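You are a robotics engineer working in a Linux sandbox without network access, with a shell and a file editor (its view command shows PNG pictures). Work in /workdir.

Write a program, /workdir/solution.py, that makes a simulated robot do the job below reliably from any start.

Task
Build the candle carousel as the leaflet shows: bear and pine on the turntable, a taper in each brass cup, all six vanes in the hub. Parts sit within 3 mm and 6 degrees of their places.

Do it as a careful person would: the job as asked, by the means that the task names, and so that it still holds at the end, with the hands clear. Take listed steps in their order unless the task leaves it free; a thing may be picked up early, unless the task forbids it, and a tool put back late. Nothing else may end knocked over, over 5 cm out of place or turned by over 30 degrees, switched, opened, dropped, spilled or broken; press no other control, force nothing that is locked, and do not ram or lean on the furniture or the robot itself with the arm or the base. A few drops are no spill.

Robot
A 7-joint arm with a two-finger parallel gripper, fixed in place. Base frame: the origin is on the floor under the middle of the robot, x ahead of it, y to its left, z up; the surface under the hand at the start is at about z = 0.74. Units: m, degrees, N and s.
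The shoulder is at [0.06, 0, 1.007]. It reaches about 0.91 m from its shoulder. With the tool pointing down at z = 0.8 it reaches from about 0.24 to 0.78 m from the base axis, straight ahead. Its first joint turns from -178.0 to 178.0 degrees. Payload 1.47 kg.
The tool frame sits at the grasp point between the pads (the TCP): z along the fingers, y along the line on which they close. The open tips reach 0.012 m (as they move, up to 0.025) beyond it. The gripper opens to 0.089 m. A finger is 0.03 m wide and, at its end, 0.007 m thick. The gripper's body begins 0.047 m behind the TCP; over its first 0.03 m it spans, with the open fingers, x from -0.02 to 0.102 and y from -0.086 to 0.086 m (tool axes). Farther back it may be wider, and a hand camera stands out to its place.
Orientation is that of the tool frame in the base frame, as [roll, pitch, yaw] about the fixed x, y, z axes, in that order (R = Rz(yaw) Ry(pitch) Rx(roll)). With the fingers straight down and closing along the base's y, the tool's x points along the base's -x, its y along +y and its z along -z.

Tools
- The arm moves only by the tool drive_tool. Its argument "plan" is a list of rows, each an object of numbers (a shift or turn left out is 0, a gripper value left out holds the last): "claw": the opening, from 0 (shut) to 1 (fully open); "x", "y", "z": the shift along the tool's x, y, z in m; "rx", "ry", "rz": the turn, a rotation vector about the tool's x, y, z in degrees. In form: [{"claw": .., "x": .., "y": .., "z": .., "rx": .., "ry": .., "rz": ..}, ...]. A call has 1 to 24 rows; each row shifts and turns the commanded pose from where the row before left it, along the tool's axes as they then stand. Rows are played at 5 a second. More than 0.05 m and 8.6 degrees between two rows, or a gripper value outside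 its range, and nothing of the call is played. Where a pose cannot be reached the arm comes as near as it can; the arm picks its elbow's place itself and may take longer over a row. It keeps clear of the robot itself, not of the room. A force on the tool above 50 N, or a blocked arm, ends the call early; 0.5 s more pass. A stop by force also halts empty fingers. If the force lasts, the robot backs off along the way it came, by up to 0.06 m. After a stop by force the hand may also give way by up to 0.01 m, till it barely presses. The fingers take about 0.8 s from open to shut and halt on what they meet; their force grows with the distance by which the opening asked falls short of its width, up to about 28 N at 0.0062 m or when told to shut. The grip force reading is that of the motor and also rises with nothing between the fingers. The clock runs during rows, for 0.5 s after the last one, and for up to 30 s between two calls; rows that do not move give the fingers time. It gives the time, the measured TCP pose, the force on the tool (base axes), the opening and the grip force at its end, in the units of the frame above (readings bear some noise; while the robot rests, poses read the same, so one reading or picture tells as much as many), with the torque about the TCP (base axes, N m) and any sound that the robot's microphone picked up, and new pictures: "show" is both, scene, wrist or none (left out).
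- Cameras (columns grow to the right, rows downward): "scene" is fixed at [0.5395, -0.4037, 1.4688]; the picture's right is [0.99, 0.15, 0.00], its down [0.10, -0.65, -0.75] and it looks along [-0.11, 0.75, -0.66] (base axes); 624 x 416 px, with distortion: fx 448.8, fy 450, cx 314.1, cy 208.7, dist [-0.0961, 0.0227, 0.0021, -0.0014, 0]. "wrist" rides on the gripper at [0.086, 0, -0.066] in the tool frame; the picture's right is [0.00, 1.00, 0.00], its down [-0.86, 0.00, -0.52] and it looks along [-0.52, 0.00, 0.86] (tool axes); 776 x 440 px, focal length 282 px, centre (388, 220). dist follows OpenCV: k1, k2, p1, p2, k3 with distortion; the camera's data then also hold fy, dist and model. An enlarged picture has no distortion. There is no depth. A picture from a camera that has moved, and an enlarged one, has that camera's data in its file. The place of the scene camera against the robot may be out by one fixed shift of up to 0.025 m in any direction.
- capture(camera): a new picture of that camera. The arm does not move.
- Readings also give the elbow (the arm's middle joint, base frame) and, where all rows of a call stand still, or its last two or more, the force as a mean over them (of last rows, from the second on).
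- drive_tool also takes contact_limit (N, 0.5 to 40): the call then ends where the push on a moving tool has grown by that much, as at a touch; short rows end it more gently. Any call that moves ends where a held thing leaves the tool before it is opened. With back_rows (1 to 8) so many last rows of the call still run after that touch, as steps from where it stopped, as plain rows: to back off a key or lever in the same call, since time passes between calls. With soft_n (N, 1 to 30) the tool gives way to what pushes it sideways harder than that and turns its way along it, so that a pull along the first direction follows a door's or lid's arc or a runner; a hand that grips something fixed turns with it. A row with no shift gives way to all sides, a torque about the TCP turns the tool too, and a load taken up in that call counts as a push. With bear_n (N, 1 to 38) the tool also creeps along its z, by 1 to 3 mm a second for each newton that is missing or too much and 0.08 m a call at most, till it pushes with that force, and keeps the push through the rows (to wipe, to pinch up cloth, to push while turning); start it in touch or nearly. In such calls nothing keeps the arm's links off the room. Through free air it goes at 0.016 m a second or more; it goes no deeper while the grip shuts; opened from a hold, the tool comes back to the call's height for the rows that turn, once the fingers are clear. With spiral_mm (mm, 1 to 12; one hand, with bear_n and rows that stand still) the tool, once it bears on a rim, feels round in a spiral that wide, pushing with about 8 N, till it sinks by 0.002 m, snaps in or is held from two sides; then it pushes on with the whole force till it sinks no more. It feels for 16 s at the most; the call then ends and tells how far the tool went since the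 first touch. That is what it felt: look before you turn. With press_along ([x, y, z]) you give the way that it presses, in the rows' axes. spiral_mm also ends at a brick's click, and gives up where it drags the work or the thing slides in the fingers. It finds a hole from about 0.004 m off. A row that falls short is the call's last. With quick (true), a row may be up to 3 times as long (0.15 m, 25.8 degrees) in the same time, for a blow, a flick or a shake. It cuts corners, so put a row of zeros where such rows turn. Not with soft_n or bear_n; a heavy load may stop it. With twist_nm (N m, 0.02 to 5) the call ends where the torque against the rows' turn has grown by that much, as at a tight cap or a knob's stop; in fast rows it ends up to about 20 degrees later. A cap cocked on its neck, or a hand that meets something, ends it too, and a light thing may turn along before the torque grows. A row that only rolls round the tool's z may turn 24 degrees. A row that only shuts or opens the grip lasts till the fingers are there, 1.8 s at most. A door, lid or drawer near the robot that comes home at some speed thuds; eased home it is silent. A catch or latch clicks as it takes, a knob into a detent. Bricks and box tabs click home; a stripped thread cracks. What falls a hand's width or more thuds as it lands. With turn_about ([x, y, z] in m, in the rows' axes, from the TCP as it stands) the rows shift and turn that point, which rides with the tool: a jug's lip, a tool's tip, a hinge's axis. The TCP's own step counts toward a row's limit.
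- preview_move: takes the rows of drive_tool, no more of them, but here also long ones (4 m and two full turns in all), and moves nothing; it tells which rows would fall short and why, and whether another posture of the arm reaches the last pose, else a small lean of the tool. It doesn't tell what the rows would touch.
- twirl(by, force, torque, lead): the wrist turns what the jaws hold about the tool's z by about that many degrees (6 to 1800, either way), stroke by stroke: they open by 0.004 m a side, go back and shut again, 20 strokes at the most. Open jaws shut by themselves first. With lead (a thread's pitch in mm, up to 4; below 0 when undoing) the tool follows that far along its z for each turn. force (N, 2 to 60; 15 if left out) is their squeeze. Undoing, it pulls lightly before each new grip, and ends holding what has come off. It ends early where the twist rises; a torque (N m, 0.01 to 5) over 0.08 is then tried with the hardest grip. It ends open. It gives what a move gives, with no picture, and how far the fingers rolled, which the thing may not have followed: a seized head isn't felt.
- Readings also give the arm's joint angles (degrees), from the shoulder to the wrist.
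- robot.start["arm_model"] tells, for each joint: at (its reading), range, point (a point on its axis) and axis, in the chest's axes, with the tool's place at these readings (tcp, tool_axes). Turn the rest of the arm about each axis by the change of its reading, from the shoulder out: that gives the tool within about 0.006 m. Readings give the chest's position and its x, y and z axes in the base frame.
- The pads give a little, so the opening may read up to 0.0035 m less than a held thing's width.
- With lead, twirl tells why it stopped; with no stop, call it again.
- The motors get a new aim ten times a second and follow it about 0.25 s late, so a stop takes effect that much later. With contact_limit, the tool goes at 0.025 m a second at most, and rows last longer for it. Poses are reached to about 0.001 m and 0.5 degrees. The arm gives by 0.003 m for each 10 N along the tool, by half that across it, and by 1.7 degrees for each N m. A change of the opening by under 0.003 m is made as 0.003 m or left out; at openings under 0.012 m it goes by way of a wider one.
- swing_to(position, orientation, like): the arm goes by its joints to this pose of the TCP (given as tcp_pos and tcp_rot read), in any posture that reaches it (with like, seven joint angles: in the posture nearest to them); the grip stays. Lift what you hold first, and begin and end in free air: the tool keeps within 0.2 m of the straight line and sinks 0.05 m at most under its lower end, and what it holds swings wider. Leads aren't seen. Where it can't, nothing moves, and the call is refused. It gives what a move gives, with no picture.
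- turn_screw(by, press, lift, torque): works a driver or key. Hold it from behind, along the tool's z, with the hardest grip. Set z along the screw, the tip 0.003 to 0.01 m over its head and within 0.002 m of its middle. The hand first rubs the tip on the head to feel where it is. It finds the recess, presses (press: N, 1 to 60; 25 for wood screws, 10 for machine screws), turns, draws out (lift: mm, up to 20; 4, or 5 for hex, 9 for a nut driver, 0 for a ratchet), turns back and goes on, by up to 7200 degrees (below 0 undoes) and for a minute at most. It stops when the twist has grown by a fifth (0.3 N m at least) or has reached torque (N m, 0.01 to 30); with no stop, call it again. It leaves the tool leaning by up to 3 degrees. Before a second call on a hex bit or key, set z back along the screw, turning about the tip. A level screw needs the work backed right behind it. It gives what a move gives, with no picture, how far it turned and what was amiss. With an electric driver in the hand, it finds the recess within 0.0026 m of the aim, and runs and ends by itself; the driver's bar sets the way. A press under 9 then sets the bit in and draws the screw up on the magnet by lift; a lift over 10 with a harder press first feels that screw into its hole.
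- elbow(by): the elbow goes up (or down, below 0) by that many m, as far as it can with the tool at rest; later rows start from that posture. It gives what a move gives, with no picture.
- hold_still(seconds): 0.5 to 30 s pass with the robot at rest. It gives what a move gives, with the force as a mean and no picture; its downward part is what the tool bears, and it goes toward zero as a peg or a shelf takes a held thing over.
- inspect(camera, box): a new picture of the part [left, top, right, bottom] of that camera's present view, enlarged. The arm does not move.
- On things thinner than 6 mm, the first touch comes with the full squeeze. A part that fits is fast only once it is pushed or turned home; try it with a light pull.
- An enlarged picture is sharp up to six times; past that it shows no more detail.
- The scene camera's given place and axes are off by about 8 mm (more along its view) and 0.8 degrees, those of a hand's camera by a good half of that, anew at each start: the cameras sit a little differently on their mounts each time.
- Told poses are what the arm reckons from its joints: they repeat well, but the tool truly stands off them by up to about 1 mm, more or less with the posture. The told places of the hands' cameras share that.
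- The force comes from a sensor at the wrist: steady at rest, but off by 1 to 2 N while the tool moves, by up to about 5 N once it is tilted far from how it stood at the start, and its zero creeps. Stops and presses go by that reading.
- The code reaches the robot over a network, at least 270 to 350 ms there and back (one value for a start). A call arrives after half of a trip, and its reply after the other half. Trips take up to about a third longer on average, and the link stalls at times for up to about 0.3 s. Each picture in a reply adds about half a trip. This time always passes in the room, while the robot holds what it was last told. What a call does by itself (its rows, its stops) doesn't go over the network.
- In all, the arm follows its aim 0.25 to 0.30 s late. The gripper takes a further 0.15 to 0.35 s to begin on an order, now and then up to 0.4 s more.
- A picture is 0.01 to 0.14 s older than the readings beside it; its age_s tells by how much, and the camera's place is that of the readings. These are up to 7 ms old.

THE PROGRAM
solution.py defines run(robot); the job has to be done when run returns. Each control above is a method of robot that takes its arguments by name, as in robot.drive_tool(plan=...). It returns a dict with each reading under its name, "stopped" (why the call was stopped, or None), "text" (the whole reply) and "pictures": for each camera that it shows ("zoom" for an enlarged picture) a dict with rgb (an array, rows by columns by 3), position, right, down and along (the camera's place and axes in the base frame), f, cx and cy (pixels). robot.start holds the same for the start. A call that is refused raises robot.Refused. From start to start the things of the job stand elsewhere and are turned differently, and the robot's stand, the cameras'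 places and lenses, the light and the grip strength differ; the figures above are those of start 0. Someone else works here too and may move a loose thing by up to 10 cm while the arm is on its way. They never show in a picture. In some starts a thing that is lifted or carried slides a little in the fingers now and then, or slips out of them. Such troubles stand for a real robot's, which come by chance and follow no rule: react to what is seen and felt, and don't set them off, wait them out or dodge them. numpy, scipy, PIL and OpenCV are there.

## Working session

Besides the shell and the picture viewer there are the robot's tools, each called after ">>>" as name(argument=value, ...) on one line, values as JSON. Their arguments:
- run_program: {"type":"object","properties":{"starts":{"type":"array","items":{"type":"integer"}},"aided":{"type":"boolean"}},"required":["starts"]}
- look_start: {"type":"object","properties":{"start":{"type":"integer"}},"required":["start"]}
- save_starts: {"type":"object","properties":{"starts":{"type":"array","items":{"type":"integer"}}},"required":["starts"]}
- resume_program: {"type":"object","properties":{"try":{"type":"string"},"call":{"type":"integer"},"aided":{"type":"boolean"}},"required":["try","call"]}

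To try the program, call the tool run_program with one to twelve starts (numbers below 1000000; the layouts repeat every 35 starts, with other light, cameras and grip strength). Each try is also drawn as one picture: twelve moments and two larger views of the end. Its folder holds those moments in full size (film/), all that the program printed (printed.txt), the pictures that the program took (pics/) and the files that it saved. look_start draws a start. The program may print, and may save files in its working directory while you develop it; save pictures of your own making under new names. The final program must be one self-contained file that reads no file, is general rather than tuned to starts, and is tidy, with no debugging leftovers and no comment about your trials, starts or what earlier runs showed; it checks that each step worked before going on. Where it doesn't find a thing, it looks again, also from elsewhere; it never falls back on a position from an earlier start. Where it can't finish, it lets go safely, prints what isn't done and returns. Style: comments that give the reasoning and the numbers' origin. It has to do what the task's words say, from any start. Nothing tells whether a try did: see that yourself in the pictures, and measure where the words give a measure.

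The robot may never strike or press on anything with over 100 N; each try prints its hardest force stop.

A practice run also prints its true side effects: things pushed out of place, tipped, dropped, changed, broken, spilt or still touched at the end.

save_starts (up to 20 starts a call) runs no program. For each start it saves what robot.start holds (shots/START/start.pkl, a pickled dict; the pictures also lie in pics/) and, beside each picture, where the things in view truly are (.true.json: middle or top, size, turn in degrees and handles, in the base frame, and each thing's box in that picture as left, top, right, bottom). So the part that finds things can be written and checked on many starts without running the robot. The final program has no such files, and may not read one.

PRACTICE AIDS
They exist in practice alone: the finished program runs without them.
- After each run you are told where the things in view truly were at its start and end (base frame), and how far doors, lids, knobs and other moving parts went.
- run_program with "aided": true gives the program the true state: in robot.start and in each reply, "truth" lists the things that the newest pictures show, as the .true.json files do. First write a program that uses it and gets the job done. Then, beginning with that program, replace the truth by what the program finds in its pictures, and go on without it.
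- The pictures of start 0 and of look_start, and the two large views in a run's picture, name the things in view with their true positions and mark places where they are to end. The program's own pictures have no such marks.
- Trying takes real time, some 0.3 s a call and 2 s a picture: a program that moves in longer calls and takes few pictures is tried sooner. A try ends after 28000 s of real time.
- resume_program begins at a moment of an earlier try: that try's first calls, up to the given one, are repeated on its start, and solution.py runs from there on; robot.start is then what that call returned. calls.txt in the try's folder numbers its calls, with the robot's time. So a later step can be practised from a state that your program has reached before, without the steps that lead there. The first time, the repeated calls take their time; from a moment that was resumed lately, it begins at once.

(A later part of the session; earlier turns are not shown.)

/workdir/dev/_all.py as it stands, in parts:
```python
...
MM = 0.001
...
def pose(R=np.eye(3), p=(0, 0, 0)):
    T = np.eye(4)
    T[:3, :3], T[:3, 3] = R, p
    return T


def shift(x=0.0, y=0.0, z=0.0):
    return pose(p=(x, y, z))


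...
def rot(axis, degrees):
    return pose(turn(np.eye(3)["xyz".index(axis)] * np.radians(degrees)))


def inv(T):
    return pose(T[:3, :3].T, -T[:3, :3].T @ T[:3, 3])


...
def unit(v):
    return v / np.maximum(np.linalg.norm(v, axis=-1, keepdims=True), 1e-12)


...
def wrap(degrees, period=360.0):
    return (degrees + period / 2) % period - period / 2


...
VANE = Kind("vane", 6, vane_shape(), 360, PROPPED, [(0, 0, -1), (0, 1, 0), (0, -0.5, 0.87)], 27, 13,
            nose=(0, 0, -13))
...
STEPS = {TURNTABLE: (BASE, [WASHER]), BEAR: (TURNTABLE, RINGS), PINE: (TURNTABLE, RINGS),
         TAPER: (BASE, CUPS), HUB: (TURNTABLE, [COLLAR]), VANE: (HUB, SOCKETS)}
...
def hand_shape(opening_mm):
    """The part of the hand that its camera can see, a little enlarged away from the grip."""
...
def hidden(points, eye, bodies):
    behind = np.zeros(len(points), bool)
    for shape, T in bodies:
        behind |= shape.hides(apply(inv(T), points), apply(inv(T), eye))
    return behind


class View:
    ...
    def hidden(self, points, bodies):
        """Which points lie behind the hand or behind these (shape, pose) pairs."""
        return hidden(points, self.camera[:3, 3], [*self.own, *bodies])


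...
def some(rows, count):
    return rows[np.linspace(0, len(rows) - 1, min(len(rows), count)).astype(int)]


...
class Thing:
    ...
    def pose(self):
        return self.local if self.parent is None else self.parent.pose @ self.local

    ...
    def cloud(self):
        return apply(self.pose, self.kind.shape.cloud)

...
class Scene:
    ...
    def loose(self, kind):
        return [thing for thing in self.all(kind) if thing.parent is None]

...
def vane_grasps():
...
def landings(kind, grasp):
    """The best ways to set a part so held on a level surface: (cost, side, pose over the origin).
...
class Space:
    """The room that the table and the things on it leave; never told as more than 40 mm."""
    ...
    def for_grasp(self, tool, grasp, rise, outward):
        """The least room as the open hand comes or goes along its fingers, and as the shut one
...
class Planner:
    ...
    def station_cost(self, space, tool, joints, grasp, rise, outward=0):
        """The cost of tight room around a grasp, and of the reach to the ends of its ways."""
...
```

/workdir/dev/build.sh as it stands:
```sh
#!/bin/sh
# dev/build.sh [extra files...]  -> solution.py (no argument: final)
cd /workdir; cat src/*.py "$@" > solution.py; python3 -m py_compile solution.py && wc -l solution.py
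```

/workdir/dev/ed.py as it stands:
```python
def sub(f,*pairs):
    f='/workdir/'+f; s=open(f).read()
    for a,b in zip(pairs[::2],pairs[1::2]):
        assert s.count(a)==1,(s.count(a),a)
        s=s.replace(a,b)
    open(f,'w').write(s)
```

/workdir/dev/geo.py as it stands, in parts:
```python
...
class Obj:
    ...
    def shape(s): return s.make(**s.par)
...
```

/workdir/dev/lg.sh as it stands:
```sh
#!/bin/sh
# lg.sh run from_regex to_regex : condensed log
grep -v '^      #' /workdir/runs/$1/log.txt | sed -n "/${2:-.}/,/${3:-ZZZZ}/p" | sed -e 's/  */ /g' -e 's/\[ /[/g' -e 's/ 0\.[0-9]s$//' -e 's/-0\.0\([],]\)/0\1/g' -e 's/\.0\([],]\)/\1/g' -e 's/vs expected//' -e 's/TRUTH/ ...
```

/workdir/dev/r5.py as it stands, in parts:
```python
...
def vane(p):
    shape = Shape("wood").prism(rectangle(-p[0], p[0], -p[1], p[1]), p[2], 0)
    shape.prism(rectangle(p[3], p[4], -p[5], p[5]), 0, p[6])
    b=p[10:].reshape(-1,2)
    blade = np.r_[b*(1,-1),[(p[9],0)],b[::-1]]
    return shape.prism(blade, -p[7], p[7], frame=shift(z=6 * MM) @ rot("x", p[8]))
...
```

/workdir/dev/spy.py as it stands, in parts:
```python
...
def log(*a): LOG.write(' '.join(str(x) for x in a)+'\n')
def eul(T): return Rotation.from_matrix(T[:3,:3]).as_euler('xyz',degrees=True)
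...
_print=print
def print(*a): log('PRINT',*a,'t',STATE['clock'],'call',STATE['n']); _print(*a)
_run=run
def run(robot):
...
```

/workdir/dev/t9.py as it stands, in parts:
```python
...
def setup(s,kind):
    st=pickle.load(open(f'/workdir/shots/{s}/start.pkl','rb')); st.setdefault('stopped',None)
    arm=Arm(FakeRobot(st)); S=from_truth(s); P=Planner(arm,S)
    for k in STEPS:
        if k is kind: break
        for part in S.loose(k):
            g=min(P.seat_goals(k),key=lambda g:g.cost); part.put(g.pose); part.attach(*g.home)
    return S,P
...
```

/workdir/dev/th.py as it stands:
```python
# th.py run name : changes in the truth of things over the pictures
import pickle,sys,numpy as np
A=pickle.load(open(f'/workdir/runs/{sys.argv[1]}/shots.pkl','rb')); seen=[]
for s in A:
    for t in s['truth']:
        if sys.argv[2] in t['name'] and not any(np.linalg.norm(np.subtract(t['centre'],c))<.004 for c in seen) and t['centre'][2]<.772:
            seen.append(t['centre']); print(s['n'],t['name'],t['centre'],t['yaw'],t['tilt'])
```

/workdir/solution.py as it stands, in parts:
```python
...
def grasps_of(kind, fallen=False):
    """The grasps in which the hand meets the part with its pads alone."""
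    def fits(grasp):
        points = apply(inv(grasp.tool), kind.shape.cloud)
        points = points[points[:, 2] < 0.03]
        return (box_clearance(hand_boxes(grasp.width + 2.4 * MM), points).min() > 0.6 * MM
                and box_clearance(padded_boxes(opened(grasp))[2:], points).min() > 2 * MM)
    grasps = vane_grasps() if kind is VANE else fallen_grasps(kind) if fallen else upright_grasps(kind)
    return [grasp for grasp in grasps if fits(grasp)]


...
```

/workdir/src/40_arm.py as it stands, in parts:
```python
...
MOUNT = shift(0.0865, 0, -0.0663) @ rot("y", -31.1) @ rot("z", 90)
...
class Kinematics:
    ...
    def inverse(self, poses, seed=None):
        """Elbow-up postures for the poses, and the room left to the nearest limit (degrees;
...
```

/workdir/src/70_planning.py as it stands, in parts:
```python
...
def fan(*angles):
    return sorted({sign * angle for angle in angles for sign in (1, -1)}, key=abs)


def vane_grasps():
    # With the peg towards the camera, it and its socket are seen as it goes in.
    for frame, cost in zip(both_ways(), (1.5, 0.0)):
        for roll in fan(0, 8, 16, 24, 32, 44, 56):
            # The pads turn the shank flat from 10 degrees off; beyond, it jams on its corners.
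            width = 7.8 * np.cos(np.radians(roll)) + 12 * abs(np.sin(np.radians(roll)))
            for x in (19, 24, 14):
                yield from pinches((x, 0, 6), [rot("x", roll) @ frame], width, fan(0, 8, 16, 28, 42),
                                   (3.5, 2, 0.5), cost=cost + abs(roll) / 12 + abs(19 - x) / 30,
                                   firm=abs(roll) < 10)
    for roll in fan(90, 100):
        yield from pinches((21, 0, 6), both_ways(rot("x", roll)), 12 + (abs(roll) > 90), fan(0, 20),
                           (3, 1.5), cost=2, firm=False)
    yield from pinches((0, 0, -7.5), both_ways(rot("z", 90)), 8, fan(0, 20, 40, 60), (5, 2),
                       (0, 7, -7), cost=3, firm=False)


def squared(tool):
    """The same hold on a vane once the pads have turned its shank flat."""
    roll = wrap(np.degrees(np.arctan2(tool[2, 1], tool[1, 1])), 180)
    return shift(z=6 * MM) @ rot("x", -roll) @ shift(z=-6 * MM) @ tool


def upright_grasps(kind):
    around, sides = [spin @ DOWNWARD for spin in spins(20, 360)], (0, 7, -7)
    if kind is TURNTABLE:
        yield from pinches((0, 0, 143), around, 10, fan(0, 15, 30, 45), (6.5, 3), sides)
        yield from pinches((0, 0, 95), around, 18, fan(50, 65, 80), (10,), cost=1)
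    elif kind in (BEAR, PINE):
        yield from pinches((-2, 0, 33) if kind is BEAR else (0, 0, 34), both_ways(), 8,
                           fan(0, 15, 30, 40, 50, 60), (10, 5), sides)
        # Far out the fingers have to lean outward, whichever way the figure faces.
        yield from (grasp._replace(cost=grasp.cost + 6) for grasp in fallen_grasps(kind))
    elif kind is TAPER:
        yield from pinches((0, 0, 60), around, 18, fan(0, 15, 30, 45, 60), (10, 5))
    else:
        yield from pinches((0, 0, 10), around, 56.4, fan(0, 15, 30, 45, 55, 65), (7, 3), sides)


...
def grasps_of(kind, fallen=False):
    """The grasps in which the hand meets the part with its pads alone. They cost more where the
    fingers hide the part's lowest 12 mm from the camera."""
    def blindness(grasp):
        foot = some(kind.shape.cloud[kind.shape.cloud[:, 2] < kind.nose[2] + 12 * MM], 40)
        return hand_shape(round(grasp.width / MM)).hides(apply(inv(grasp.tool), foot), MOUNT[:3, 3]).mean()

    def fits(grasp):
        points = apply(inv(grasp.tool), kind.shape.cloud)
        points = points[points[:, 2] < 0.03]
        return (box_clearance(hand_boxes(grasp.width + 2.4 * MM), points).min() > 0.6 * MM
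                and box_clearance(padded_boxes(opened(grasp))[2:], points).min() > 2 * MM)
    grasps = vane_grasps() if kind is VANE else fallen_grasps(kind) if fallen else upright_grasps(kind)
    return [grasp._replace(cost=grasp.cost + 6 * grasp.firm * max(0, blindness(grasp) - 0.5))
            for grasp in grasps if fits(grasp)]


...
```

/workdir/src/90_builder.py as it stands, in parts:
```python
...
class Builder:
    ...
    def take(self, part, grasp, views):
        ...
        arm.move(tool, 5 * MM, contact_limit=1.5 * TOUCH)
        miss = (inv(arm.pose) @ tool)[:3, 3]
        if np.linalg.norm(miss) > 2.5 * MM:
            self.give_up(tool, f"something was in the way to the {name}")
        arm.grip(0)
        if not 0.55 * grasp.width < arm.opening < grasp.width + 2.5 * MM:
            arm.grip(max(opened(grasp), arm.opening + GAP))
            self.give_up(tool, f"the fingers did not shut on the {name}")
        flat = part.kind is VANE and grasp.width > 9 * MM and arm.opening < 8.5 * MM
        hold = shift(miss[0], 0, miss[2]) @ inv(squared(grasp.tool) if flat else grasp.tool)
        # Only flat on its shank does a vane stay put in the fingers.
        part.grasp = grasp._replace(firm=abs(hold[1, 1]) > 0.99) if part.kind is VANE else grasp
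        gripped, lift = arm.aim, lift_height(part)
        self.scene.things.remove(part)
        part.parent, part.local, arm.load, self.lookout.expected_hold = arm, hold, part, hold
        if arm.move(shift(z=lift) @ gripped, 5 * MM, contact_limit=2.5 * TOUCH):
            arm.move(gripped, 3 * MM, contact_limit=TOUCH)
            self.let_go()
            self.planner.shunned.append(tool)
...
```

```bash
cd /workdir/dev && cat > /tmp/e.py <<'EOF'
from ed import sub
s=open('/workdir/src/70_planning.py').read()
def cut(a,b): return s[s.index(a):s.index(b)]
sub('src/70_planning.py',
'fan(0, 8, 16, 24, 32, 44, 56)','fan(0, 8, 16, 24, 32, 44, 56, 66)',
cut('def squared','def upright_grasps'),
'''def squared(tool, opening):
    """The hold on a vane's shank once the pads have shut. The opening tells whether they have turned
    it flat on its sides (7.8 mm) or on its top and bottom (11.7 mm)."""
    roll = wrap(np.degrees(np.arctan2(tool[2, 1], tool[1, 1])), 180)
    flat = 0 if opening < 8.5 * MM else np.copysign(90, roll) if opening < 12.2 * MM and abs(roll) > 50 else roll
    return shift(z=6 * MM) @ rot("x", flat - roll) @ shift(z=-6 * MM) @ tool


''',
cut('    """The grasps in which the hand meets the part with its pads alone. They','    def fits(grasp):'),
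'''    """The grasps in which the hand meets the part with its pads alone."""
    def blindness(grasp):
        """From 0 to 1 as the camera sees less than a fifth of the part's lowest 12 mm."""
        foot = some(kind.shape.cloud[kind.shape.cloud[:, 2] < kind.nose[2] + 12 * MM], 80)
        bodies = [(kind.shape, np.eye(4)), (hand_shape(round(grasp.width / MM)), grasp.tool)]
        return max(0, 1 - 5 * (~hidden(foot, (grasp.tool @ MOUNT)[:3, 3], bodies)).mean())

''',
'cost=grasp.cost + 6 * grasp.firm * max(0, blindness(grasp) - 0.5))','cost=grasp.cost + (4 * blindness(grasp) if grasp.firm else 0))')
sub('src/90_builder.py',
'''        flat = part.kind is VANE and grasp.width > 9 * MM and arm.opening < 8.5 * MM
        hold = shift(miss[0], 0, miss[2]) @ inv(squared(grasp.tool) if flat else grasp.tool)
''','''        by_shank = part.kind is VANE and abs(grasp.tool[0, 1]) < 0.5
        hold = shift(miss[0], 0, miss[2]) @ inv(squared(grasp.tool, arm.opening) if by_shank else grasp.tool)
''')
EOF
./py /tmp/e.py; cat > /tmp/d.py <<'EOF'
from t6 import *
for k in STEPS:
    t=time.time(); d={}
    for g in grasps_of(k):
        if g.firm: a=round(np.degrees(np.arctan2(g.tool[2,0],-g.tool[2,2]))); d[a]=min(d.get(a,99),g.cost)
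    print(k.name,{a:round(float(c),1) for a,c in sorted(d.items())},'%.0fs'%(time.time()-t))
EOF
./py /tmp/d.py;  (python3 t6.py 0 5 10 12 16 18 > a.txt 2>&1 &); python3 t6.py 20 28 29 30 34 2 > b.txt 2>&1; sleep 10; cat a.txt b.txt | sed 's/°//g; s/van://g; s/tap://g'
```

```text
turntable {-80: 1.0, -65: 1.0, -30: 0.6, -15: 0.3, 0: 0.0, 15: 0.3, 30: 0.6, 65: 4.0, 80: 4.8} 1s
bear {-60: 0.0, -50: 0.0, -40: 0.0, -30: 0.0, -15: 0.0, 0: 0.3, 15: 1.7, 30: 2.7, 40: 4.0, 50: 4.0, 60: 4.0} 1s
pine {-60: 0.0, -50: 0.0, -40: 0.0, -30: 0.0, -15: 0.4, 0: 0.4, 15: 1.9, 30: 2.9, 40: 3.2, 50: 4.0, 60: 4.0} 1s
taper {-60: 0.0, -45: 0.0, -30: 0.0, -15: 0.0, 0: 0.0, 15: 0.0, 30: 0.0, 45: 4.0, 60: 0.0} 0s
hub {-65: 0.0, -55: 0.0, -45: 0.0, -30: 0.0, -15: 0.0, 0: 0.0, 15: 0.0, 30: 0.0, 45: 4.0, 55: 4.0, 65: 0.3} 2s
vane {-42: 0.8, -28: 0.7, -16: 0.7, -8: 0.7, 0: 0.7, 8: 0.7, 16: 0.8, 28: 0.8, 42: 3.0} 3s
0 base r0.44 tur:0.0/0 bea:8.8R/15 pin:4.8/30 0.0/0 0.3/0 0.2/0 hub:1.5/0[7s] 2.2/25[5s] 4.0/24 3.7/5 1.0/13 1.0/13 1.7/15 26s
5 base r0.55 tur:0.1/0 bea:8.8R/15[4s] pin:8.8R/0 0.0/0 0.0/15 0.0/15 hub:7.6/45 4.3/24 1.8/33 2.4/33 2.2/25 1.1/15 10.6R/25 19s
10 base r0.49 tur:0.0/0 bea:15.0R/30 pin:8.8R/0 0.0/0 0.0/0 0.0/15 hub:1.5/0 1.1/13 1.1/13 11.3R/11 10.8R/23[6s] 1.9/25 NONE 24s
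12 base r0.54 tur:0.0/0 bea:8.6R/15 pin:8.8R/0 0.0/0 0.0/0 0.0/0 hub:1.5/0 1.4/15 1.0/13 10.0R/8 4.9/24 2.2/25 20s
16 base r0.52 tur:0.8/30 bea:2.6/30 pin:4.8/30 0.0/0 0.7/0 0.0/15 hub:1.7/15 1.3/15 1.0/13 1.0/13 10.8R/1 14s
18 base r0.52 tur:0.0/0 bea:3.2/30 pin:16.2R/45 0.0/0 0.0/0 0.0/15 hub:1.6/15 1.1/13 1.0/13 2.5/29 1.0/13 4.0/24 4.8/32 16s
20 base r0.32 tur:0.8/30 bea:8.1R/15 pin:1.3/40 0.0/0 0.4/30 0.3/30 hub:1.6/15[5s] 1.3/34 6.5/41 5.9/30 2.0/13 9.6R/25 10.7R/1 32s
28 base r0.39 tur:0.4/15 bea:2.3/30 pin:15.7R/45 0.6/0 0.0/0 0.2/15 hub:1.7/15[4s] 10.3R/16 1.1/15 11.1R/26 1.8/25 10.9R/26[5s] 25s
29 base r0.46 tur:0.4/15 bea:15.7R/30 pin:1.4/40 0.0/0 0.0/0 0.3/0 hub:1.5/0 1.1/13 1.0/13 4.6/33 2.1/33 10.5R/25[4s] 2.0/33 20s
30 base r0.34 tur:0.6/15 bea:6.5/30 pin:5.1/30 0.0/0 0.2/30 0.4/30 hub:1.1/15 2.4/29 2.4/34 6.3/24 3.1/29 10.4R/25[4s] 17s
34 base r0.37 tur:0.3/15 bea:2.3/40 pin:4.7/30 0.0/0 0.3/0 0.5/30 hub:1.1/15 2.0/25 1.3/15 4.1/32 9.7R/17[5s] 3.1/29 17s
2 base r0.45 tur:0.4/0 bea:4.0/30 pin:1.4/40 0.0/0 0.0/0 0.3/15 hub:0.4/0 1.1/13 4.4/33 3.5/5 2.5/33 10.5R/11[5s] 19s
```

```bash
cd /workdir/dev && cat > /tmp/d.py <<'EOF'
from t6 import *
sys.argv=sys.argv[:2]
exec(open('t9.py').read().split('rng=')[0])
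S,P=setup(10,VANE); part=max(S.loose(VANE),key=lambda v:v.pose[0,3])
out=unit((part.pose[:3,3]-P.chain.shoulder)*(1,1,0)); sp=Space(S,part)
G=list(vane_grasps()); ok={g.tool.tobytes() for g in grasps_of(VANE,False)}
tools=part.pose@np.array([g.tool for g in G]); j,room=P.chain.inverse(tools)
good=[k for k in range(len(G)) if room[k]>3 and tools[k,2,2]<-.3]
res=[(sp.for_grasp(tools[k],G[k],.05,0),k) for k in good]
for r,k in sorted(res)[::-1][:10]: print('%.0f'%np.degrees(np.arcsin(tools[k,:3,2]@out)),ps if 0 else (G[k].tool[:3,3]*1e3).round(),eul(G[k].tool).round(),'%.1f'%(G[k].width*1e3),round(room[k]),round(r*1e3,1),G[k].tool.tobytes() in ok,P.station_cost(sp,tools[k],j[k],G[k],.053),len(landings(VANE,G[k])))
EOF
./py /tmp/d.py
```

```text
24 [ 11. -20.  20.] [124.   4. 173.] 14.3 8 7.2 False 0.47315209607752606 2
24 [ 11. -20.  20.] [-124.   -4.   -7.] 14.3 8 7.2 False 0.45657689414580066 2
24 [ 16. -20.  20.] [124.   4. 173.] 14.3 6 6.4 False 0.5869568258681664 2
24 [ 16. -20.  20.] [-124.   -4.   -7.] 14.3 7 6.4 False 0.5665594440892076 2
24 [  7. -19.  19.] [123.   9. 167.] 14.3 10 6.0 False 0.2938892992122541 2
24 [  7. -19.  19.] [-123.   -9.  -13.] 14.3 10 6.0 False 0.28262643472265203 2
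24 [ 11. -19.  19.] [124.   4. 173.] 14.3 7 5.8 False 0.5579674605417548 2
24 [ 11. -19.  19.] [-124.   -4.   -7.] 14.3 7 5.8 False 0.5387184478259393 2
24 [ 21. -20.  20.] [124.   4. 173.] 14.3 4 5.7 False 0.7524019477004577 2
24 [ 21. -20.  20.] [-124.   -4.   -7.] 14.3 5 5.7 False 0.7263136687365467 2
```

```bash
cd /workdir/dev && sed -i 's/for x in (19, 24, 14):/for x in (20, 24, 14):/; s/abs(19 - x) \/ 30/abs(20 - x) \/ 30/' ../src/70_planning.py && python3 t6.py 10 3 | sed 's/°//g; s/van://g; s/tap://g'; cd ..;  W=135 dev/lg.sh 018_start45 "call 56[0-9]" "call 70" | grep -E "STEP|PRINT|TABLE|study vane|hold|lowered|search" | head -30
```

```text
10 base r0.49 tur:0.0/0 bea:15.0R/30 pin:8.8R/0[4s] 0.0/0 0.0/0 0.0/15 hub:1.5/0[6s] 1.1/5 1.1/5 11.3R/11 11.1R/25[5s] 2.2/33 15.3R/25 33s
3 base r0.43 tur:0.2/0 bea:1.8/40 pin:1.1/40 0.0/0 0.0/0 0.2/30 hub:1.7/15 3.3/33 3.1/25 9.4R/25[5s] 1.8/15 2.5/9 2.7/32 15s
STEP vane t 1122.6 call 565
 plan vane cost 30.3 2.8s grasp [0,-13.3,-23.7] [0,-20,-90] w8.0 TABLE [50.9,605.2,754.1] [-117.2,-7.2,14]
 plan vane cost 30.1 2.9s grasp [0,-13.3,-23.7] [0,-20,-90] w8.0 TABLE [90.9,585.2,754.1] [-117.2,-7.2,14]
 plan vane cost 28.6 2.3s grasp [0,-7,-30.3] [0,0,-90] w8.0 TABLE [571.1,84.9,751.4] [-117.3,-8.8,14.4]
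 study vane [550.6,29.7,755.1] [149.6,3.9,6.3]
 plan vane cost 28.6 2.2s grasp [0,-7,-30.3] [0,0,-90] w8.0 TABLE [571.1,84.9,751.4] [-117.3,-8.8,14.4]
 hold vane s0.79 seen0.80  [0.1,0,0.2] [0.2,0,0.2] T d[-0.2 0.9 0.5] yaw 0 tilt 150/150
 plan vane cost 24.8 1.6s grasp [0,-6.8,-30.7] [-0.2,0,-90.2] w8.0 TABLE [571.1,84.9,751.5] [-117.3,-8.7,14.4]
STEP vane t 1178.4 call 589
 plan vane cost 30.3 2.5s grasp [0,-13.3,-23.7] [0,-20,-90] w8.0 TABLE [50.9,605.2,754.1] [-117.2,-7.2,14]
 plan vane cost 30.1 2.6s grasp [0,-13.3,-23.7] [0,-20,-90] w8.0 TABLE [90.9,585.2,754.1] [-117.2,-7.2,14]
 plan vane cost 14.2 1.9s grasp [21,-23.4,6] [-90,0,0] w12.0 TABLE [568.6,102.9,757.8] [-59,5.3,-5.9]
 study vane [570,87.6,744.5] [-90,-9.9,10.9]
PRINT Setback: a vane is no longer where it was. t 1189.8 call 592
 refit vane holder s0.87 seen1.3/5 moved [0.3 0.5 -0.1] 0.1deg T d[-0.8 0.7 -0.2] yaw 0 tilt 0/0
 refit vane holder s0.73 seen3.4/9 moved [0.7 0.4 0. ] 0.0deg T d[0.7 1.8 -1.2] yaw -0 tilt 0/0
 refit vane holder s0.75 seen2.6/9 moved [0.4 0.3 0.1] 0.2deg T d[-0.5 1. -0.2] yaw 0 tilt 0/0
 search leaflet effort0 +1 2s ['[681.4,638.3,740] [0,0,-42]']
 search vane effort0 +1 5s ['[574.5,76.7,752.1] [-33.5,8.1,6.9]']
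STEP vane t 1257.5 call 629
 plan vane cost 30.6 2.9s grasp [0,-13.3,-23.7] [0,-20,-90] w8.0 TABLE [50.9,605.2,754.1] [-117.2,-7.2,14]
 plan vane cost 30.0 2.8s grasp [0,-13.3,-23.7] [0,-20,-90] w8.0 TABLE [70.9,585.2,754.1] [-117.2,-7.2,14]
 study vane [574.5,76.7,752.1] [-33.5,8.1,6.9]
 refit vane holder s0.66 seen1.4/4 moved [-0.9 0.5 0.2] 0.1deg T d[-0.2 2.3 -1. ] yaw -0 tilt 0/0
 hold vane s0.77 seen0.43  [-0.1,0,0.1] [0,1,0.1] T d[-0.6 0.9 -0.2] yaw -1 tilt 34/34
 hold vane s0.57 seen0.49  [0.1,0,0.9] [0,1,0] T d[-0.5 -0.3 2.4] yaw 0 tilt 5/2
 hold vane s0.50 seen0.48  [0.1,0,1.7] [0,0,0.1] T d[-0.3 0.1 2.3] yaw 0 tilt 5/2
 hold vane s0.56 seen0.48  [0.1,0,0.9] [-0.1,1.1,0.1] T d[-0.3 -0.3 2.5] yaw 0 tilt 3/1
 lowered: touched False short [0.1 0.6 0.3]
STEP vane t 1342.9 call 665
```

```bash
cd /workdir/dev && cat > /tmp/e.py <<'EOF'
from ed import sub
sub('dev/spy.py',"; _print(*a)\n","; str(a[0]).startswith('Setback') or _print(*a)\n")
EOF
./py /tmp/e.py; cat > sm.sh <<'EOF'
#!/bin/sh
# sm.sh NNN : one summary per try of that batch
for d in /workdir/runs/$1_*; do f=$d/log.txt
echo "${d##*_start}: ins $(grep -c '^  insert' $f) low $(grep -c lowered $f) relays $(grep -c '^  put_down' $f) $(grep -E 'PRINT|Traceback' $f | sed -e 's/PRINT //; s/Setback: //; s/ t [0-9.]* call /@/; s/the //g' | head -${2:-7} | tr '\n' ';')"
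done
EOF
chmod +x sm.sh; ./build.sh dev/spy.py
```

```text
2526 solution.py
```

>>> run_program(starts=[106,109,110,112,114,117,121,127,135], aided=true)

```text
start 106: the program ran to its end; ended at 981 s after 511 calls; force stops 0; side effects: none; picture: runs/019_start106/film.png
truly, at the start (base frame, m): carousel base middle [0.392, 0.321, 0.779], turned -41.0 degrees; carousel turntable middle [0.061, 0.612, 0.815], turned 46.0 degrees; fretwork bear middle [0.254, 0.652, 0.762], turned 26.0 degrees; fretwork pine middle [0.109, 0.723, 0.774], turned -123.0 degrees; beeswax taper middle [0.603, -0.023, 0.788], turned -59.0 degrees; beeswax taper middle [0.65, 0.005, 0.788], turned -59.0 degrees; beeswax taper middle [0.697, 0.034, 0.788], turned -59.0 degrees; vane hub middle [0.621, 0.343, 0.749], turned 137.0 degrees; carousel vane middle [0.132, 0.457, 0.747], turned 153.0 degrees; carousel vane middle [0.346, 0.573, 0.747], turned -35.0 degrees; carousel vane middle [0.277, 0.508, 0.763], turned 134.0 degrees; carousel vane middle [0.507, 0.086, 0.763], turned -53.0 degrees; carousel vane middle [0.559, 0.125, 0.763], turned -53.0 degrees; carousel vane middle [0.612, 0.163, 0.763], turned -53.0 degrees; vane holder middle [0.258, 0.434, 0.752], turned 134.0 degrees; vane holder middle [0.536, 0.156, 0.752], turned -53.0 degrees
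truly, at the end (base frame, m): carousel base middle [0.391, 0.32, 0.779], turned -42.0 degrees; carousel turntable middle [0.391, 0.32, 0.843], turned -43.0 degrees; fretwork bear middle [0.418, 0.29, 0.796], turned -136.0 degrees; fretwork pine middle [0.362, 0.346, 0.808], turned 49.0 degrees; beeswax taper middle [0.299, 0.338, 0.807], turned -74.0 degrees; beeswax taper middle [0.421, 0.231, 0.807], turned -100.0 degrees; beeswax taper middle [0.453, 0.39, 0.807], turned 78.0 degrees; vane hub middle [0.391, 0.319, 0.912], turned -170.0 degrees; carousel vane middle [0.436, 0.265, 0.921], turned -50.0 degrees; carousel vane middle [0.416, 0.386, 0.921], turned 70.0 degrees; carousel vane middle [0.321, 0.308, 0.921], turned -170.0 degrees; carousel vane middle [0.366, 0.253, 0.921], turned -110.0 degrees; carousel vane middle [0.346, 0.374, 0.921], turned 130.0 degrees; carousel vane middle [0.461, 0.331, 0.921], turned 10.0 degrees; vane holder middle [0.258, 0.433, 0.752], turned 134.0 degrees; vane holder middle [0.535, 0.156, 0.752], turned -54.0 degrees
The carousel is built.

start 109: the program ran to its end; ended at 2043 s after 1148 calls; force stops 0; side effects: none; picture: runs/019_start109/film.png
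truly, at the start (base frame, m): carousel base middle [0.407, 0.01, 0.779], turned -87.0 degrees; carousel turntable middle [0.29, 0.511, 0.815], turned 8.0 degrees; fretwork bear middle [0.546, 0.462, 0.762], turned -18.0 degrees; fretwork pine middle [0.426, 0.423, 0.774], turned 102.0 degrees; beeswax taper middle [0.309, -0.461, 0.788], turned -80.0 degrees; beeswax taper middle [0.363, -0.452, 0.788], turned -80.0 degrees; beeswax taper middle [0.417, -0.442, 0.788], turned -80.0 degrees; vane hub middle [0.414, -0.354, 0.749], turned -3.0 degrees; carousel vane middle [0.465, 0.268, 0.751], turned -121.0 degrees; carousel vane middle [0.326, 0.218, 0.756], turned -160.0 degrees; carousel vane middle [0.587, 0.368, 0.747], turned 5.0 degrees; carousel vane middle [0.317, -0.284, 0.747], turned -81.0 degrees; carousel vane middle [0.592, -0.159, 0.747], turned -90.0 degrees; carousel vane middle [0.46, -0.237, 0.751], turned 114.0 degrees; carousel leaflet middle [0.734, 0.073, 0.873], turned -90.0 degrees; vane holder middle [0.388, -0.177, 0.752], turned -97.0 degrees
truly, at the end (base frame, m): carousel base middle [0.468, 0.012, 0.779], turned -88.0 degrees; carousel turntable middle [0.468, 0.013, 0.843], turned -88.0 degrees; fretwork bear middle [0.466, -0.027, 0.796], turned -178.0 degrees; fretwork pine middle [0.467, 0.052, 0.808], turned 2.0 degrees; beeswax taper middle [0.424, -0.071, 0.807], turned -79.0 degrees; beeswax taper middle [0.562, 0.016, 0.807], turned 103.0 degrees; beeswax taper middle [0.417, 0.091, 0.807], turned -11.0 degrees; vane hub middle [0.467, 0.013, 0.912], turned -25.0 degrees; carousel vane middle [0.474, -0.058, 0.921], turned -85.0 degrees; carousel vane middle [0.461, 0.083, 0.921], turned 95.0 degrees; carousel vane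 middle [0.409, -0.028, 0.921], turned -145.0 degrees; carousel vane middle [0.526, 0.053, 0.921], turned 35.0 degrees; carousel vane middle [0.381, 0.36, 0.747], turned -34.0 degrees; carousel vane middle [0.403, 0.043, 0.921], turned 155.0 degrees; carousel leaflet middle [0.734, 0.073, 0.873], turned -90.0 degrees; vane holder middle [0.379, 0.199, 0.752], turned 93.0 degrees
Not built in: bear, hub, vane.

start 110: the program ran to its end; ended at 958 s after 519 calls; force stops 0; side effects: none; picture: runs/019_start110/film.png
truly, at the start (base frame, m): carousel base middle [0.513, 0.307, 0.779], turned -46.0 degrees; carousel turntable middle [0.127, 0.559, 0.815], turned -40.0 degrees; fretwork bear middle [0.287, 0.623, 0.762], turned -38.0 degrees; fretwork pine middle [0.277, 0.538, 0.774], turned 92.0 degrees; beeswax taper middle [0.742, -0.063, 0.788], turned -45.0 degrees; beeswax taper middle [0.781, -0.024, 0.788], turned -45.0 degrees; beeswax taper middle [0.82, 0.014, 0.788], turned -45.0 degrees; vane hub middle [0.923, -0.015, 0.749], turned -125.0 degrees; carousel vane middle [0.248, 0.418, 0.747], turned -154.0 degrees; carousel vane middle [0.479, 0.515, 0.747], turned 45.0 degrees; carousel vane middle [0.421, 0.561, 0.747], turned 49.0 degrees; carousel vane middle [0.638, 0.013, 0.747], turned -62.0 degrees; carousel vane middle [0.628, 0.13, 0.763], turned -43.0 degrees; carousel vane middle [0.765, 0.144, 0.747], turned -32.0 degrees; vane holder middle [0.599, 0.157, 0.752], turned -43.0 degrees; vane holder middle [0.35, 0.393, 0.752], turned 135.0 degrees
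truly, at the end (base frame, m): carousel base middle [0.513, 0.307, 0.779], turned -46.0 degrees; carousel turntable middle [0.513, 0.307, 0.843], turned -46.0 degrees; fretwork bear middle [0.159, 0.519, 0.762], turned 90.0 degrees; fretwork pine middle [0.277, 0.538, 0.774], turned 92.0 degrees; beeswax taper middle [0.742, -0.063, 0.788], turned -45.0 degrees; beeswax taper middle [0.781, -0.024, 0.788], turned -45.0 degrees; beeswax taper middle [0.82, 0.014, 0.788], turned -45.0 degrees; vane hub middle [0.923, -0.015, 0.749], turned -125.0 degrees; carousel vane middle [0.248, 0.418, 0.747], turned -154.0 degrees; carousel vane middle [0.479, 0.515, 0.747], turned 45.0 degrees; carousel vane middle [0.421, 0.561, 0.747], turned 49.0 degrees; carousel vane middle [0.638, 0.013, 0.747], turned -62.0 degrees; carousel vane middle [0.628, 0.13, 0.763], turned -43.0 degrees; carousel vane middle [0.765, 0.144, 0.747], turned -32.0 degrees; vane holder middle [0.35, 0.393, 0.752], turned 135.0 degrees
Not built in: bear, pine, taper, hub, vane.

start 112: the program ran to its end; ended at 1466 s after 719 calls; force stops 0; side effects: none; picture: runs/019_start112/film.png
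truly, at the start (base frame, m): carousel base middle [0.334, 0.207, 0.779], turned 49.0 degrees; carousel turntable middle [0.032, 0.522, 0.815], turned 57.0 degrees; fretwork bear middle [0.329, 0.586, 0.762], turned 105.0 degrees; fretwork pine middle [0.377, 0.525, 0.774], turned -72.0 degrees; beeswax taper middle [0.688, -0.012, 0.788], turned -67.0 degrees; beeswax taper middle [0.738, 0.01, 0.788], turned -67.0 degrees; beeswax taper middle [0.789, 0.031, 0.788], turned -67.0 degrees; vane hub middle [0.602, -0.057, 0.749], turned -27.0 degrees; carousel vane middle [0.13, 0.425, 0.747], turned 20.0 degrees; carousel vane middle [0.206, 0.751, 0.747], turned 72.0 degrees; carousel vane middle [0.289, 0.425, 0.751], turned -161.0 degrees; carousel vane middle [0.468, 0.007, 0.763], turned -49.0 degrees; carousel vane middle [0.702, 0.159, 0.747], turned -7.0 degrees; carousel vane middle [0.617, 0.249, 0.747], turned -94.0 degrees; vane holder middle [0.492, 0.079, 0.752], turned -49.0 degrees
truly, at the end (base frame, m): carousel base middle [0.335, 0.207, 0.779], turned 49.0 degrees; carousel turntable middle [0.334, 0.207, 0.843], turned 141.0 degrees; fretwork bear middle [0.363, 0.18, 0.796], turned -130.0 degrees; fretwork pine middle [0.304, 0.232, 0.808], turned 52.0 degrees; beeswax taper middle [0.317, 0.114, 0.807], turned -139.0 degrees; beeswax taper middle [0.424, 0.238, 0.807], turned 102.0 degrees; beeswax taper middle [0.263, 0.268, 0.807], turned -166.0 degrees; vane hub middle [0.334, 0.207, 0.912], turned 20.0 degrees; carousel vane middle [0.388, 0.161, 0.921], turned -40.0 degrees; carousel vane middle [0.101, 0.48, 0.747], turned -2.0 degrees; carousel vane middle [0.289, 0.425, 0.751], turned -161.0 degrees; carousel vane middle [0.347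, 0.277, 0.921], turned 80.0 degrees; carousel vane middle [0.267, 0.183, 0.921], turned -160.0 degrees; carousel vane middle [0.401, 0.231, 0.921], turned 20.0 degrees; vane holder middle [0.243, 0.358, 0.752], turned 135.0 degrees
Not built in: vane.

start 114: the program ran to its end; ended at 2121 s after 1070 calls; force stops 0; side effects: none; picture: runs/019_start114/film.png
truly, at the start (base frame, m): carousel base middle [0.38, 0.37, 0.779], turned -46.0 degrees; carousel turntable middle [0.004, 0.707, 0.815], turned 113.0 degrees; fretwork bear middle [0.16, 0.576, 0.762], turned 173.0 degrees; fretwork pine middle [0.455, 0.526, 0.774], turned 66.0 degrees; beeswax taper middle [0.671, 0.073, 0.788], turned -54.0 degrees; beeswax taper middle [0.716, 0.105, 0.788], turned -54.0 degrees; beeswax taper middle [0.76, 0.138, 0.788], turned -54.0 degrees; vane hub middle [0.541, 0.029, 0.749], turned -54.0 degrees; carousel vane middle [0.264, 0.259, 0.747], turned -53.0 degrees; carousel vane middle [0.225, 0.492, 0.757], turned -121.0 degrees; carousel vane middle [0.131, 0.82, 0.747], turned 123.0 degrees; carousel vane middle [0.442, 0.117, 0.749], turned -8.0 degrees; carousel vane middle [0.524, 0.198, 0.751], turned 167.0 degrees; carousel vane middle [0.59, 0.298, 0.747], turned 124.0 degrees; vane holder middle [0.463, 0.208, 0.752], turned -45.0 degrees
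truly, at the end (base frame, m): carousel base middle [0.38, 0.37, 0.779], turned -46.0 degrees; carousel turntable middle [0.38, 0.37, 0.843], turned -48.0 degrees; fretwork bear middle [0.404, 0.339, 0.796], turned -138.0 degrees; fretwork pine middle [0.354, 0.399, 0.808], turned 43.0 degrees; beeswax taper middle [0.449, 0.435, 0.807], turned 110.0 degrees; beeswax taper middle [0.403, 0.279, 0.807], turned 170.0 degrees; beeswax taper middle [0.291, 0.397, 0.807], turned -164.0 degrees; vane hub middle [0.38, 0.37, 0.912], turned -47.0 degrees; carousel vane middle [0.264, 0.259, 0.747], turned -53.0 degrees; carousel vane middle [0.449, 0.386, 0.921], turned 13.0 degrees; carousel vane middle [0.428, 0.318, 0.921], turned -47.0 degrees; carousel vane middle [0.31, 0.355, 0.921], turned -167.0 degrees; carousel vane middle [0.359, 0.303, 0.921], turned -107.0 degrees; carousel vane middle [0.331, 0.423, 0.921], turned 133.0 degrees; vane holder middle [0.22, 0.457, 0.752], turned 131.0 degrees
Not built in: vane.

start 117: the program ran to its end; ended at 1342 s after 752 calls; force stops 1, the hardest at 75 N; side effects: none; picture: runs/019_start117/film.png
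truly, at the start (base frame, m): carousel base middle [0.486, 0.338, 0.779], turned 135.0 degrees; carousel turntable middle [0.107, 0.535, 0.815], turned 130.0 degrees; fretwork bear middle [0.127, 0.684, 0.762], turned 166.0 degrees; fretwork pine middle [0.263, 0.673, 0.774], turned -74.0 degrees; beeswax taper middle [0.678, -0.109, 0.788], turned -40.0 degrees; beeswax taper middle [0.713, -0.067, 0.788], turned -40.0 degrees; beeswax taper middle [0.748, -0.024, 0.788], turned -40.0 degrees; vane hub middle [0.601, -0.025, 0.749], turned -42.0 degrees; carousel vane middle [0.259, 0.408, 0.763], turned 135.0 degrees; carousel vane middle [0.305, 0.454, 0.763], turned 135.0 degrees; carousel vane middle [0.313, 0.587, 0.747], turned -30.0 degrees; carousel vane middle [0.425, 0.098, 0.754], turned 90.0 degrees; carousel vane middle [0.642, 0.223, 0.747], turned 103.0 degrees; carousel vane middle [0.656, 0.061, 0.747], turned -35.0 degrees; vane holder middle [0.333, 0.426, 0.752], turned 135.0 degrees
truly, at the end (base frame, m): carousel base middle [0.486, 0.338, 0.779], turned 135.0 degrees; carousel turntable middle [0.486, 0.337, 0.843], turned -52.0 degrees; fretwork bear middle [0.507, 0.304, 0.796], turned -142.0 degrees; fretwork pine middle [0.462, 0.368, 0.808], turned -140.0 degrees; beeswax taper middle [0.462, 0.429, 0.807], turned 65.0 degrees; beeswax taper middle [0.576, 0.313, 0.807], turned -85.0 degrees; beeswax taper middle [0.419, 0.271, 0.807], turned -141.0 degrees; vane hub middle [0.486, 0.337, 0.913], turned -52.0 degrees; carousel vane middle [0.557, 0.347, 0.915], turned 8.0 degrees; carousel vane middle [0.304, 0.453, 0.763], turned 136.0 degrees; carousel vane middle [0.398, 0.574, 0.747], turned -42.0 degrees; carousel vane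 middle [0.425, 0.098, 0.754], turned 90.0 degrees; carousel vane middle [0.642, 0.223, 0.747], turned 103.0 degrees; carousel vane middle [0.656, 0.061, 0.747], turned -35.0 degrees; vane holder middle [0.333, 0.426, 0.752], turned 136.0 degrees; vane holder middle [0.534, 0.138, 0.752], turned -45.0 degrees
Not built in: vane.

start 121: the program ran to its end; ended at 1597 s after 848 calls; force stops 0; side effects: none; picture: runs/019_start121/film.png
truly, at the start (base frame, m): carousel base middle [0.472, 0.315, 0.779], turned -46.0 degrees; carousel turntable middle [0.291, 0.775, 0.815], turned 96.0 degrees; fretwork bear middle [0.221, 0.61, 0.762], turned 27.0 degrees; fretwork pine middle [0.463, 0.534, 0.774], turned 107.0 degrees; beeswax taper middle [0.726, 0.052, 0.788], turned -42.0 degrees; beeswax taper middle [0.764, 0.092, 0.788], turned -42.0 degrees; beeswax taper middle [0.801, 0.133, 0.788], turned -42.0 degrees; vane hub middle [0.766, 0.324, 0.749], turned 116.0 degrees; carousel vane middle [0.231, 0.427, 0.763], turned 130.0 degrees; carousel vane middle [0.281, 0.469, 0.763], turned 130.0 degrees; carousel vane middle [0.331, 0.51, 0.763], turned 130.0 degrees; carousel vane middle [0.535, 0.088, 0.749], turned 7.0 degrees; carousel vane middle [0.713, 0.248, 0.747], turned -69.0 degrees; carousel vane middle [0.64, 0.154, 0.749], turned -147.0 degrees; vane holder middle [0.58, 0.167, 0.752], turned -47.0 degrees; candle block middle [0.764, 0.092, 0.751], turned 48.0 degrees
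truly, at the end (base frame, m): carousel base middle [0.472, 0.315, 0.779], turned -46.0 degrees; carousel turntable middle [0.472, 0.315, 0.843], turned -46.0 degrees; fretwork bear middle [0.497, 0.285, 0.796], turned -137.0 degrees; fretwork pine middle [0.444, 0.343, 0.808], turned 45.0 degrees; beeswax taper middle [0.494, 0.224, 0.807], turned 90.0 degrees; beeswax taper middle [0.54, 0.38, 0.807], turned -61.0 degrees; beeswax taper middle [0.382, 0.341, 0.807], turned 153.0 degrees; vane hub middle [0.472, 0.315, 0.912], turned 134.0 degrees; carousel vane middle [0.423, 0.366, 0.921], turned 134.0 degrees; carousel vane middle [0.451, 0.247, 0.921], turned -106.0 degrees; carousel vane middle [0.403, 0.299, 0.921], turned -166.0 degrees; carousel vane middle [0.521, 0.264, 0.921], turned -46.0 degrees; carousel vane middle [0.492, 0.383, 0.921], turned 74.0 degrees; carousel vane middle [0.541, 0.332, 0.921], turned 14.0 degrees
The carousel is built.

start 127: the program ran to its end; ended at 1256 s after 640 calls; force stops 0; side effects: none; picture: runs/019_start127/film.png
truly, at the start (base frame, m): carousel base middle [0.412, 0.257, 0.779], turned -46.0 degrees; carousel turntable middle [0.189, 0.583, 0.815], turned -39.0 degrees; fretwork bear middle [0.283, 0.683, 0.762], turned 166.0 degrees; fretwork pine middle [0.394, 0.625, 0.774], turned -12.0 degrees; beeswax taper middle [0.754, -0.059, 0.788], turned -14.0 degrees; beeswax taper middle [0.768, -0.006, 0.788], turned -14.0 degrees; beeswax taper middle [0.782, 0.047, 0.788], turned -14.0 degrees; vane hub middle [0.622, 0.016, 0.749], turned 141.0 degrees; carousel vane middle [0.228, 0.361, 0.752], turned 38.0 degrees; carousel vane middle [0.316, 0.465, 0.748], turned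 -17.0 degrees; carousel vane middle [0.496, 0.459, 0.747], turned -54.0 degrees; carousel vane middle [0.516, 0.064, 0.763], turned -45.0 degrees; carousel vane middle [0.562, 0.11, 0.763], turned -45.0 degrees; carousel vane middle [0.695, 0.232, 0.747], turned 17.0 degrees; vane holder middle [0.534, 0.138, 0.752], turned -45.0 degrees; vane holder middle [0.283, 0.375, 0.752], turned 132.0 degrees
truly, at the end (base frame, m): carousel base middle [0.412, 0.257, 0.779], turned -46.0 degrees; carousel turntable middle [0.412, 0.257, 0.843], turned -46.0 degrees; fretwork bear middle [0.436, 0.227, 0.796], turned -138.0 degrees; fretwork pine middle [0.385, 0.286, 0.808], turned -135.0 degrees; beeswax taper middle [0.48, 0.322, 0.807], turned 122.0 degrees; beeswax taper middle [0.322, 0.284, 0.807], turned -152.0 degrees; beeswax taper middle [0.433, 0.166, 0.807], turned -151.0 degrees; vane hub middle [0.411, 0.257, 0.912], turned -166.0 degrees; carousel vane middle [0.343, 0.24, 0.921], turned -166.0 degrees; carousel vane middle [0.392, 0.189, 0.921], turned -106.0 degrees; carousel vane middle [0.48, 0.275, 0.921], turned 14.0 degrees; carousel vane middle [0.431, 0.325, 0.921], turned 74.0 degrees; carousel vane middle [0.461, 0.206, 0.921], turned -46.0 degrees; carousel vane middle [0.362, 0.308, 0.921], turned 134.0 degrees; vane holder middle [0.283, 0.375, 0.752], turned 132.0 degrees
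The carousel is built.

start 135: the program ran to its end; ended at 1443 s after 719 calls; force stops 0; side effects: none; picture: runs/019_start135/film.png
truly, at the start (base frame, m): carousel base middle [0.393, 0.039, 0.779], turned -87.0 degrees; carousel turntable middle [0.339, 0.476, 0.815], turned -114.0 degrees; fretwork bear middle [0.5, 0.563, 0.762], turned 109.0 degrees; fretwork pine middle [0.515, 0.427, 0.774], turned 72.0 degrees; beeswax taper middle [0.404, -0.389, 0.788], turned -89.0 degrees; beeswax taper middle [0.459, -0.388, 0.788], turned -89.0 degrees; beeswax taper middle [0.514, -0.387, 0.788], turned -89.0 degrees; vane hub middle [0.564, -0.303, 0.749], turned 161.0 degrees; carousel vane middle [0.553, 0.235, 0.747], turned -156.0 degrees; carousel vane middle [0.353, 0.273, 0.763], turned 101.0 degrees; carousel vane middle [0.63, 0.339, 0.747], turned 165.0 degrees; carousel vane middle [0.575, -0.17, 0.747], turned -125.0 degrees; carousel vane middle [0.306, -0.22, 0.753], turned 120.0 degrees; carousel vane middle [0.565, -0.028, 0.747], turned 87.0 degrees; vane holder middle [0.371, -0.159, 0.752], turned -99.0 degrees; candle block middle [0.459, -0.388, 0.751], turned 1.0 degrees
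truly, at the end (base frame, m): carousel base middle [0.393, 0.039, 0.779], turned -87.0 degrees; carousel turntable middle [0.393, 0.039, 0.843], turned -88.0 degrees; fretwork bear middle [0.39, -0.001, 0.796], turned -180.0 degrees; fretwork pine middle [0.392, 0.078, 0.808], turned 3.0 degrees; beeswax taper middle [0.342, 0.118, 0.807], turned -57.0 degrees; beeswax taper middle [0.35, -0.045, 0.807], turned -25.0 degrees; beeswax taper middle [0.488, 0.044, 0.807], turned 4.0 degrees; vane hub middle [0.393, 0.038, 0.912], turned -148.0 degrees; carousel vane middle [0.332, 0.001, 0.921], turned -148.0 degrees; carousel vane middle [0.455, 0.004, 0.921], turned -28.0 degrees; carousel vane middle [0.39, 0.109, 0.922], turned 92.0 degrees; carousel vane middle [0.453, 0.075, 0.921], turned 32.0 degrees; carousel vane middle [0.306, -0.22, 0.753], turned 120.0 degrees; carousel vane middle [0.361, 0.4, 0.747], turned -62.0 degrees; vane holder middle [0.359, 0.234, 0.752], turned 101.0 degrees
Not built in: vane.
```

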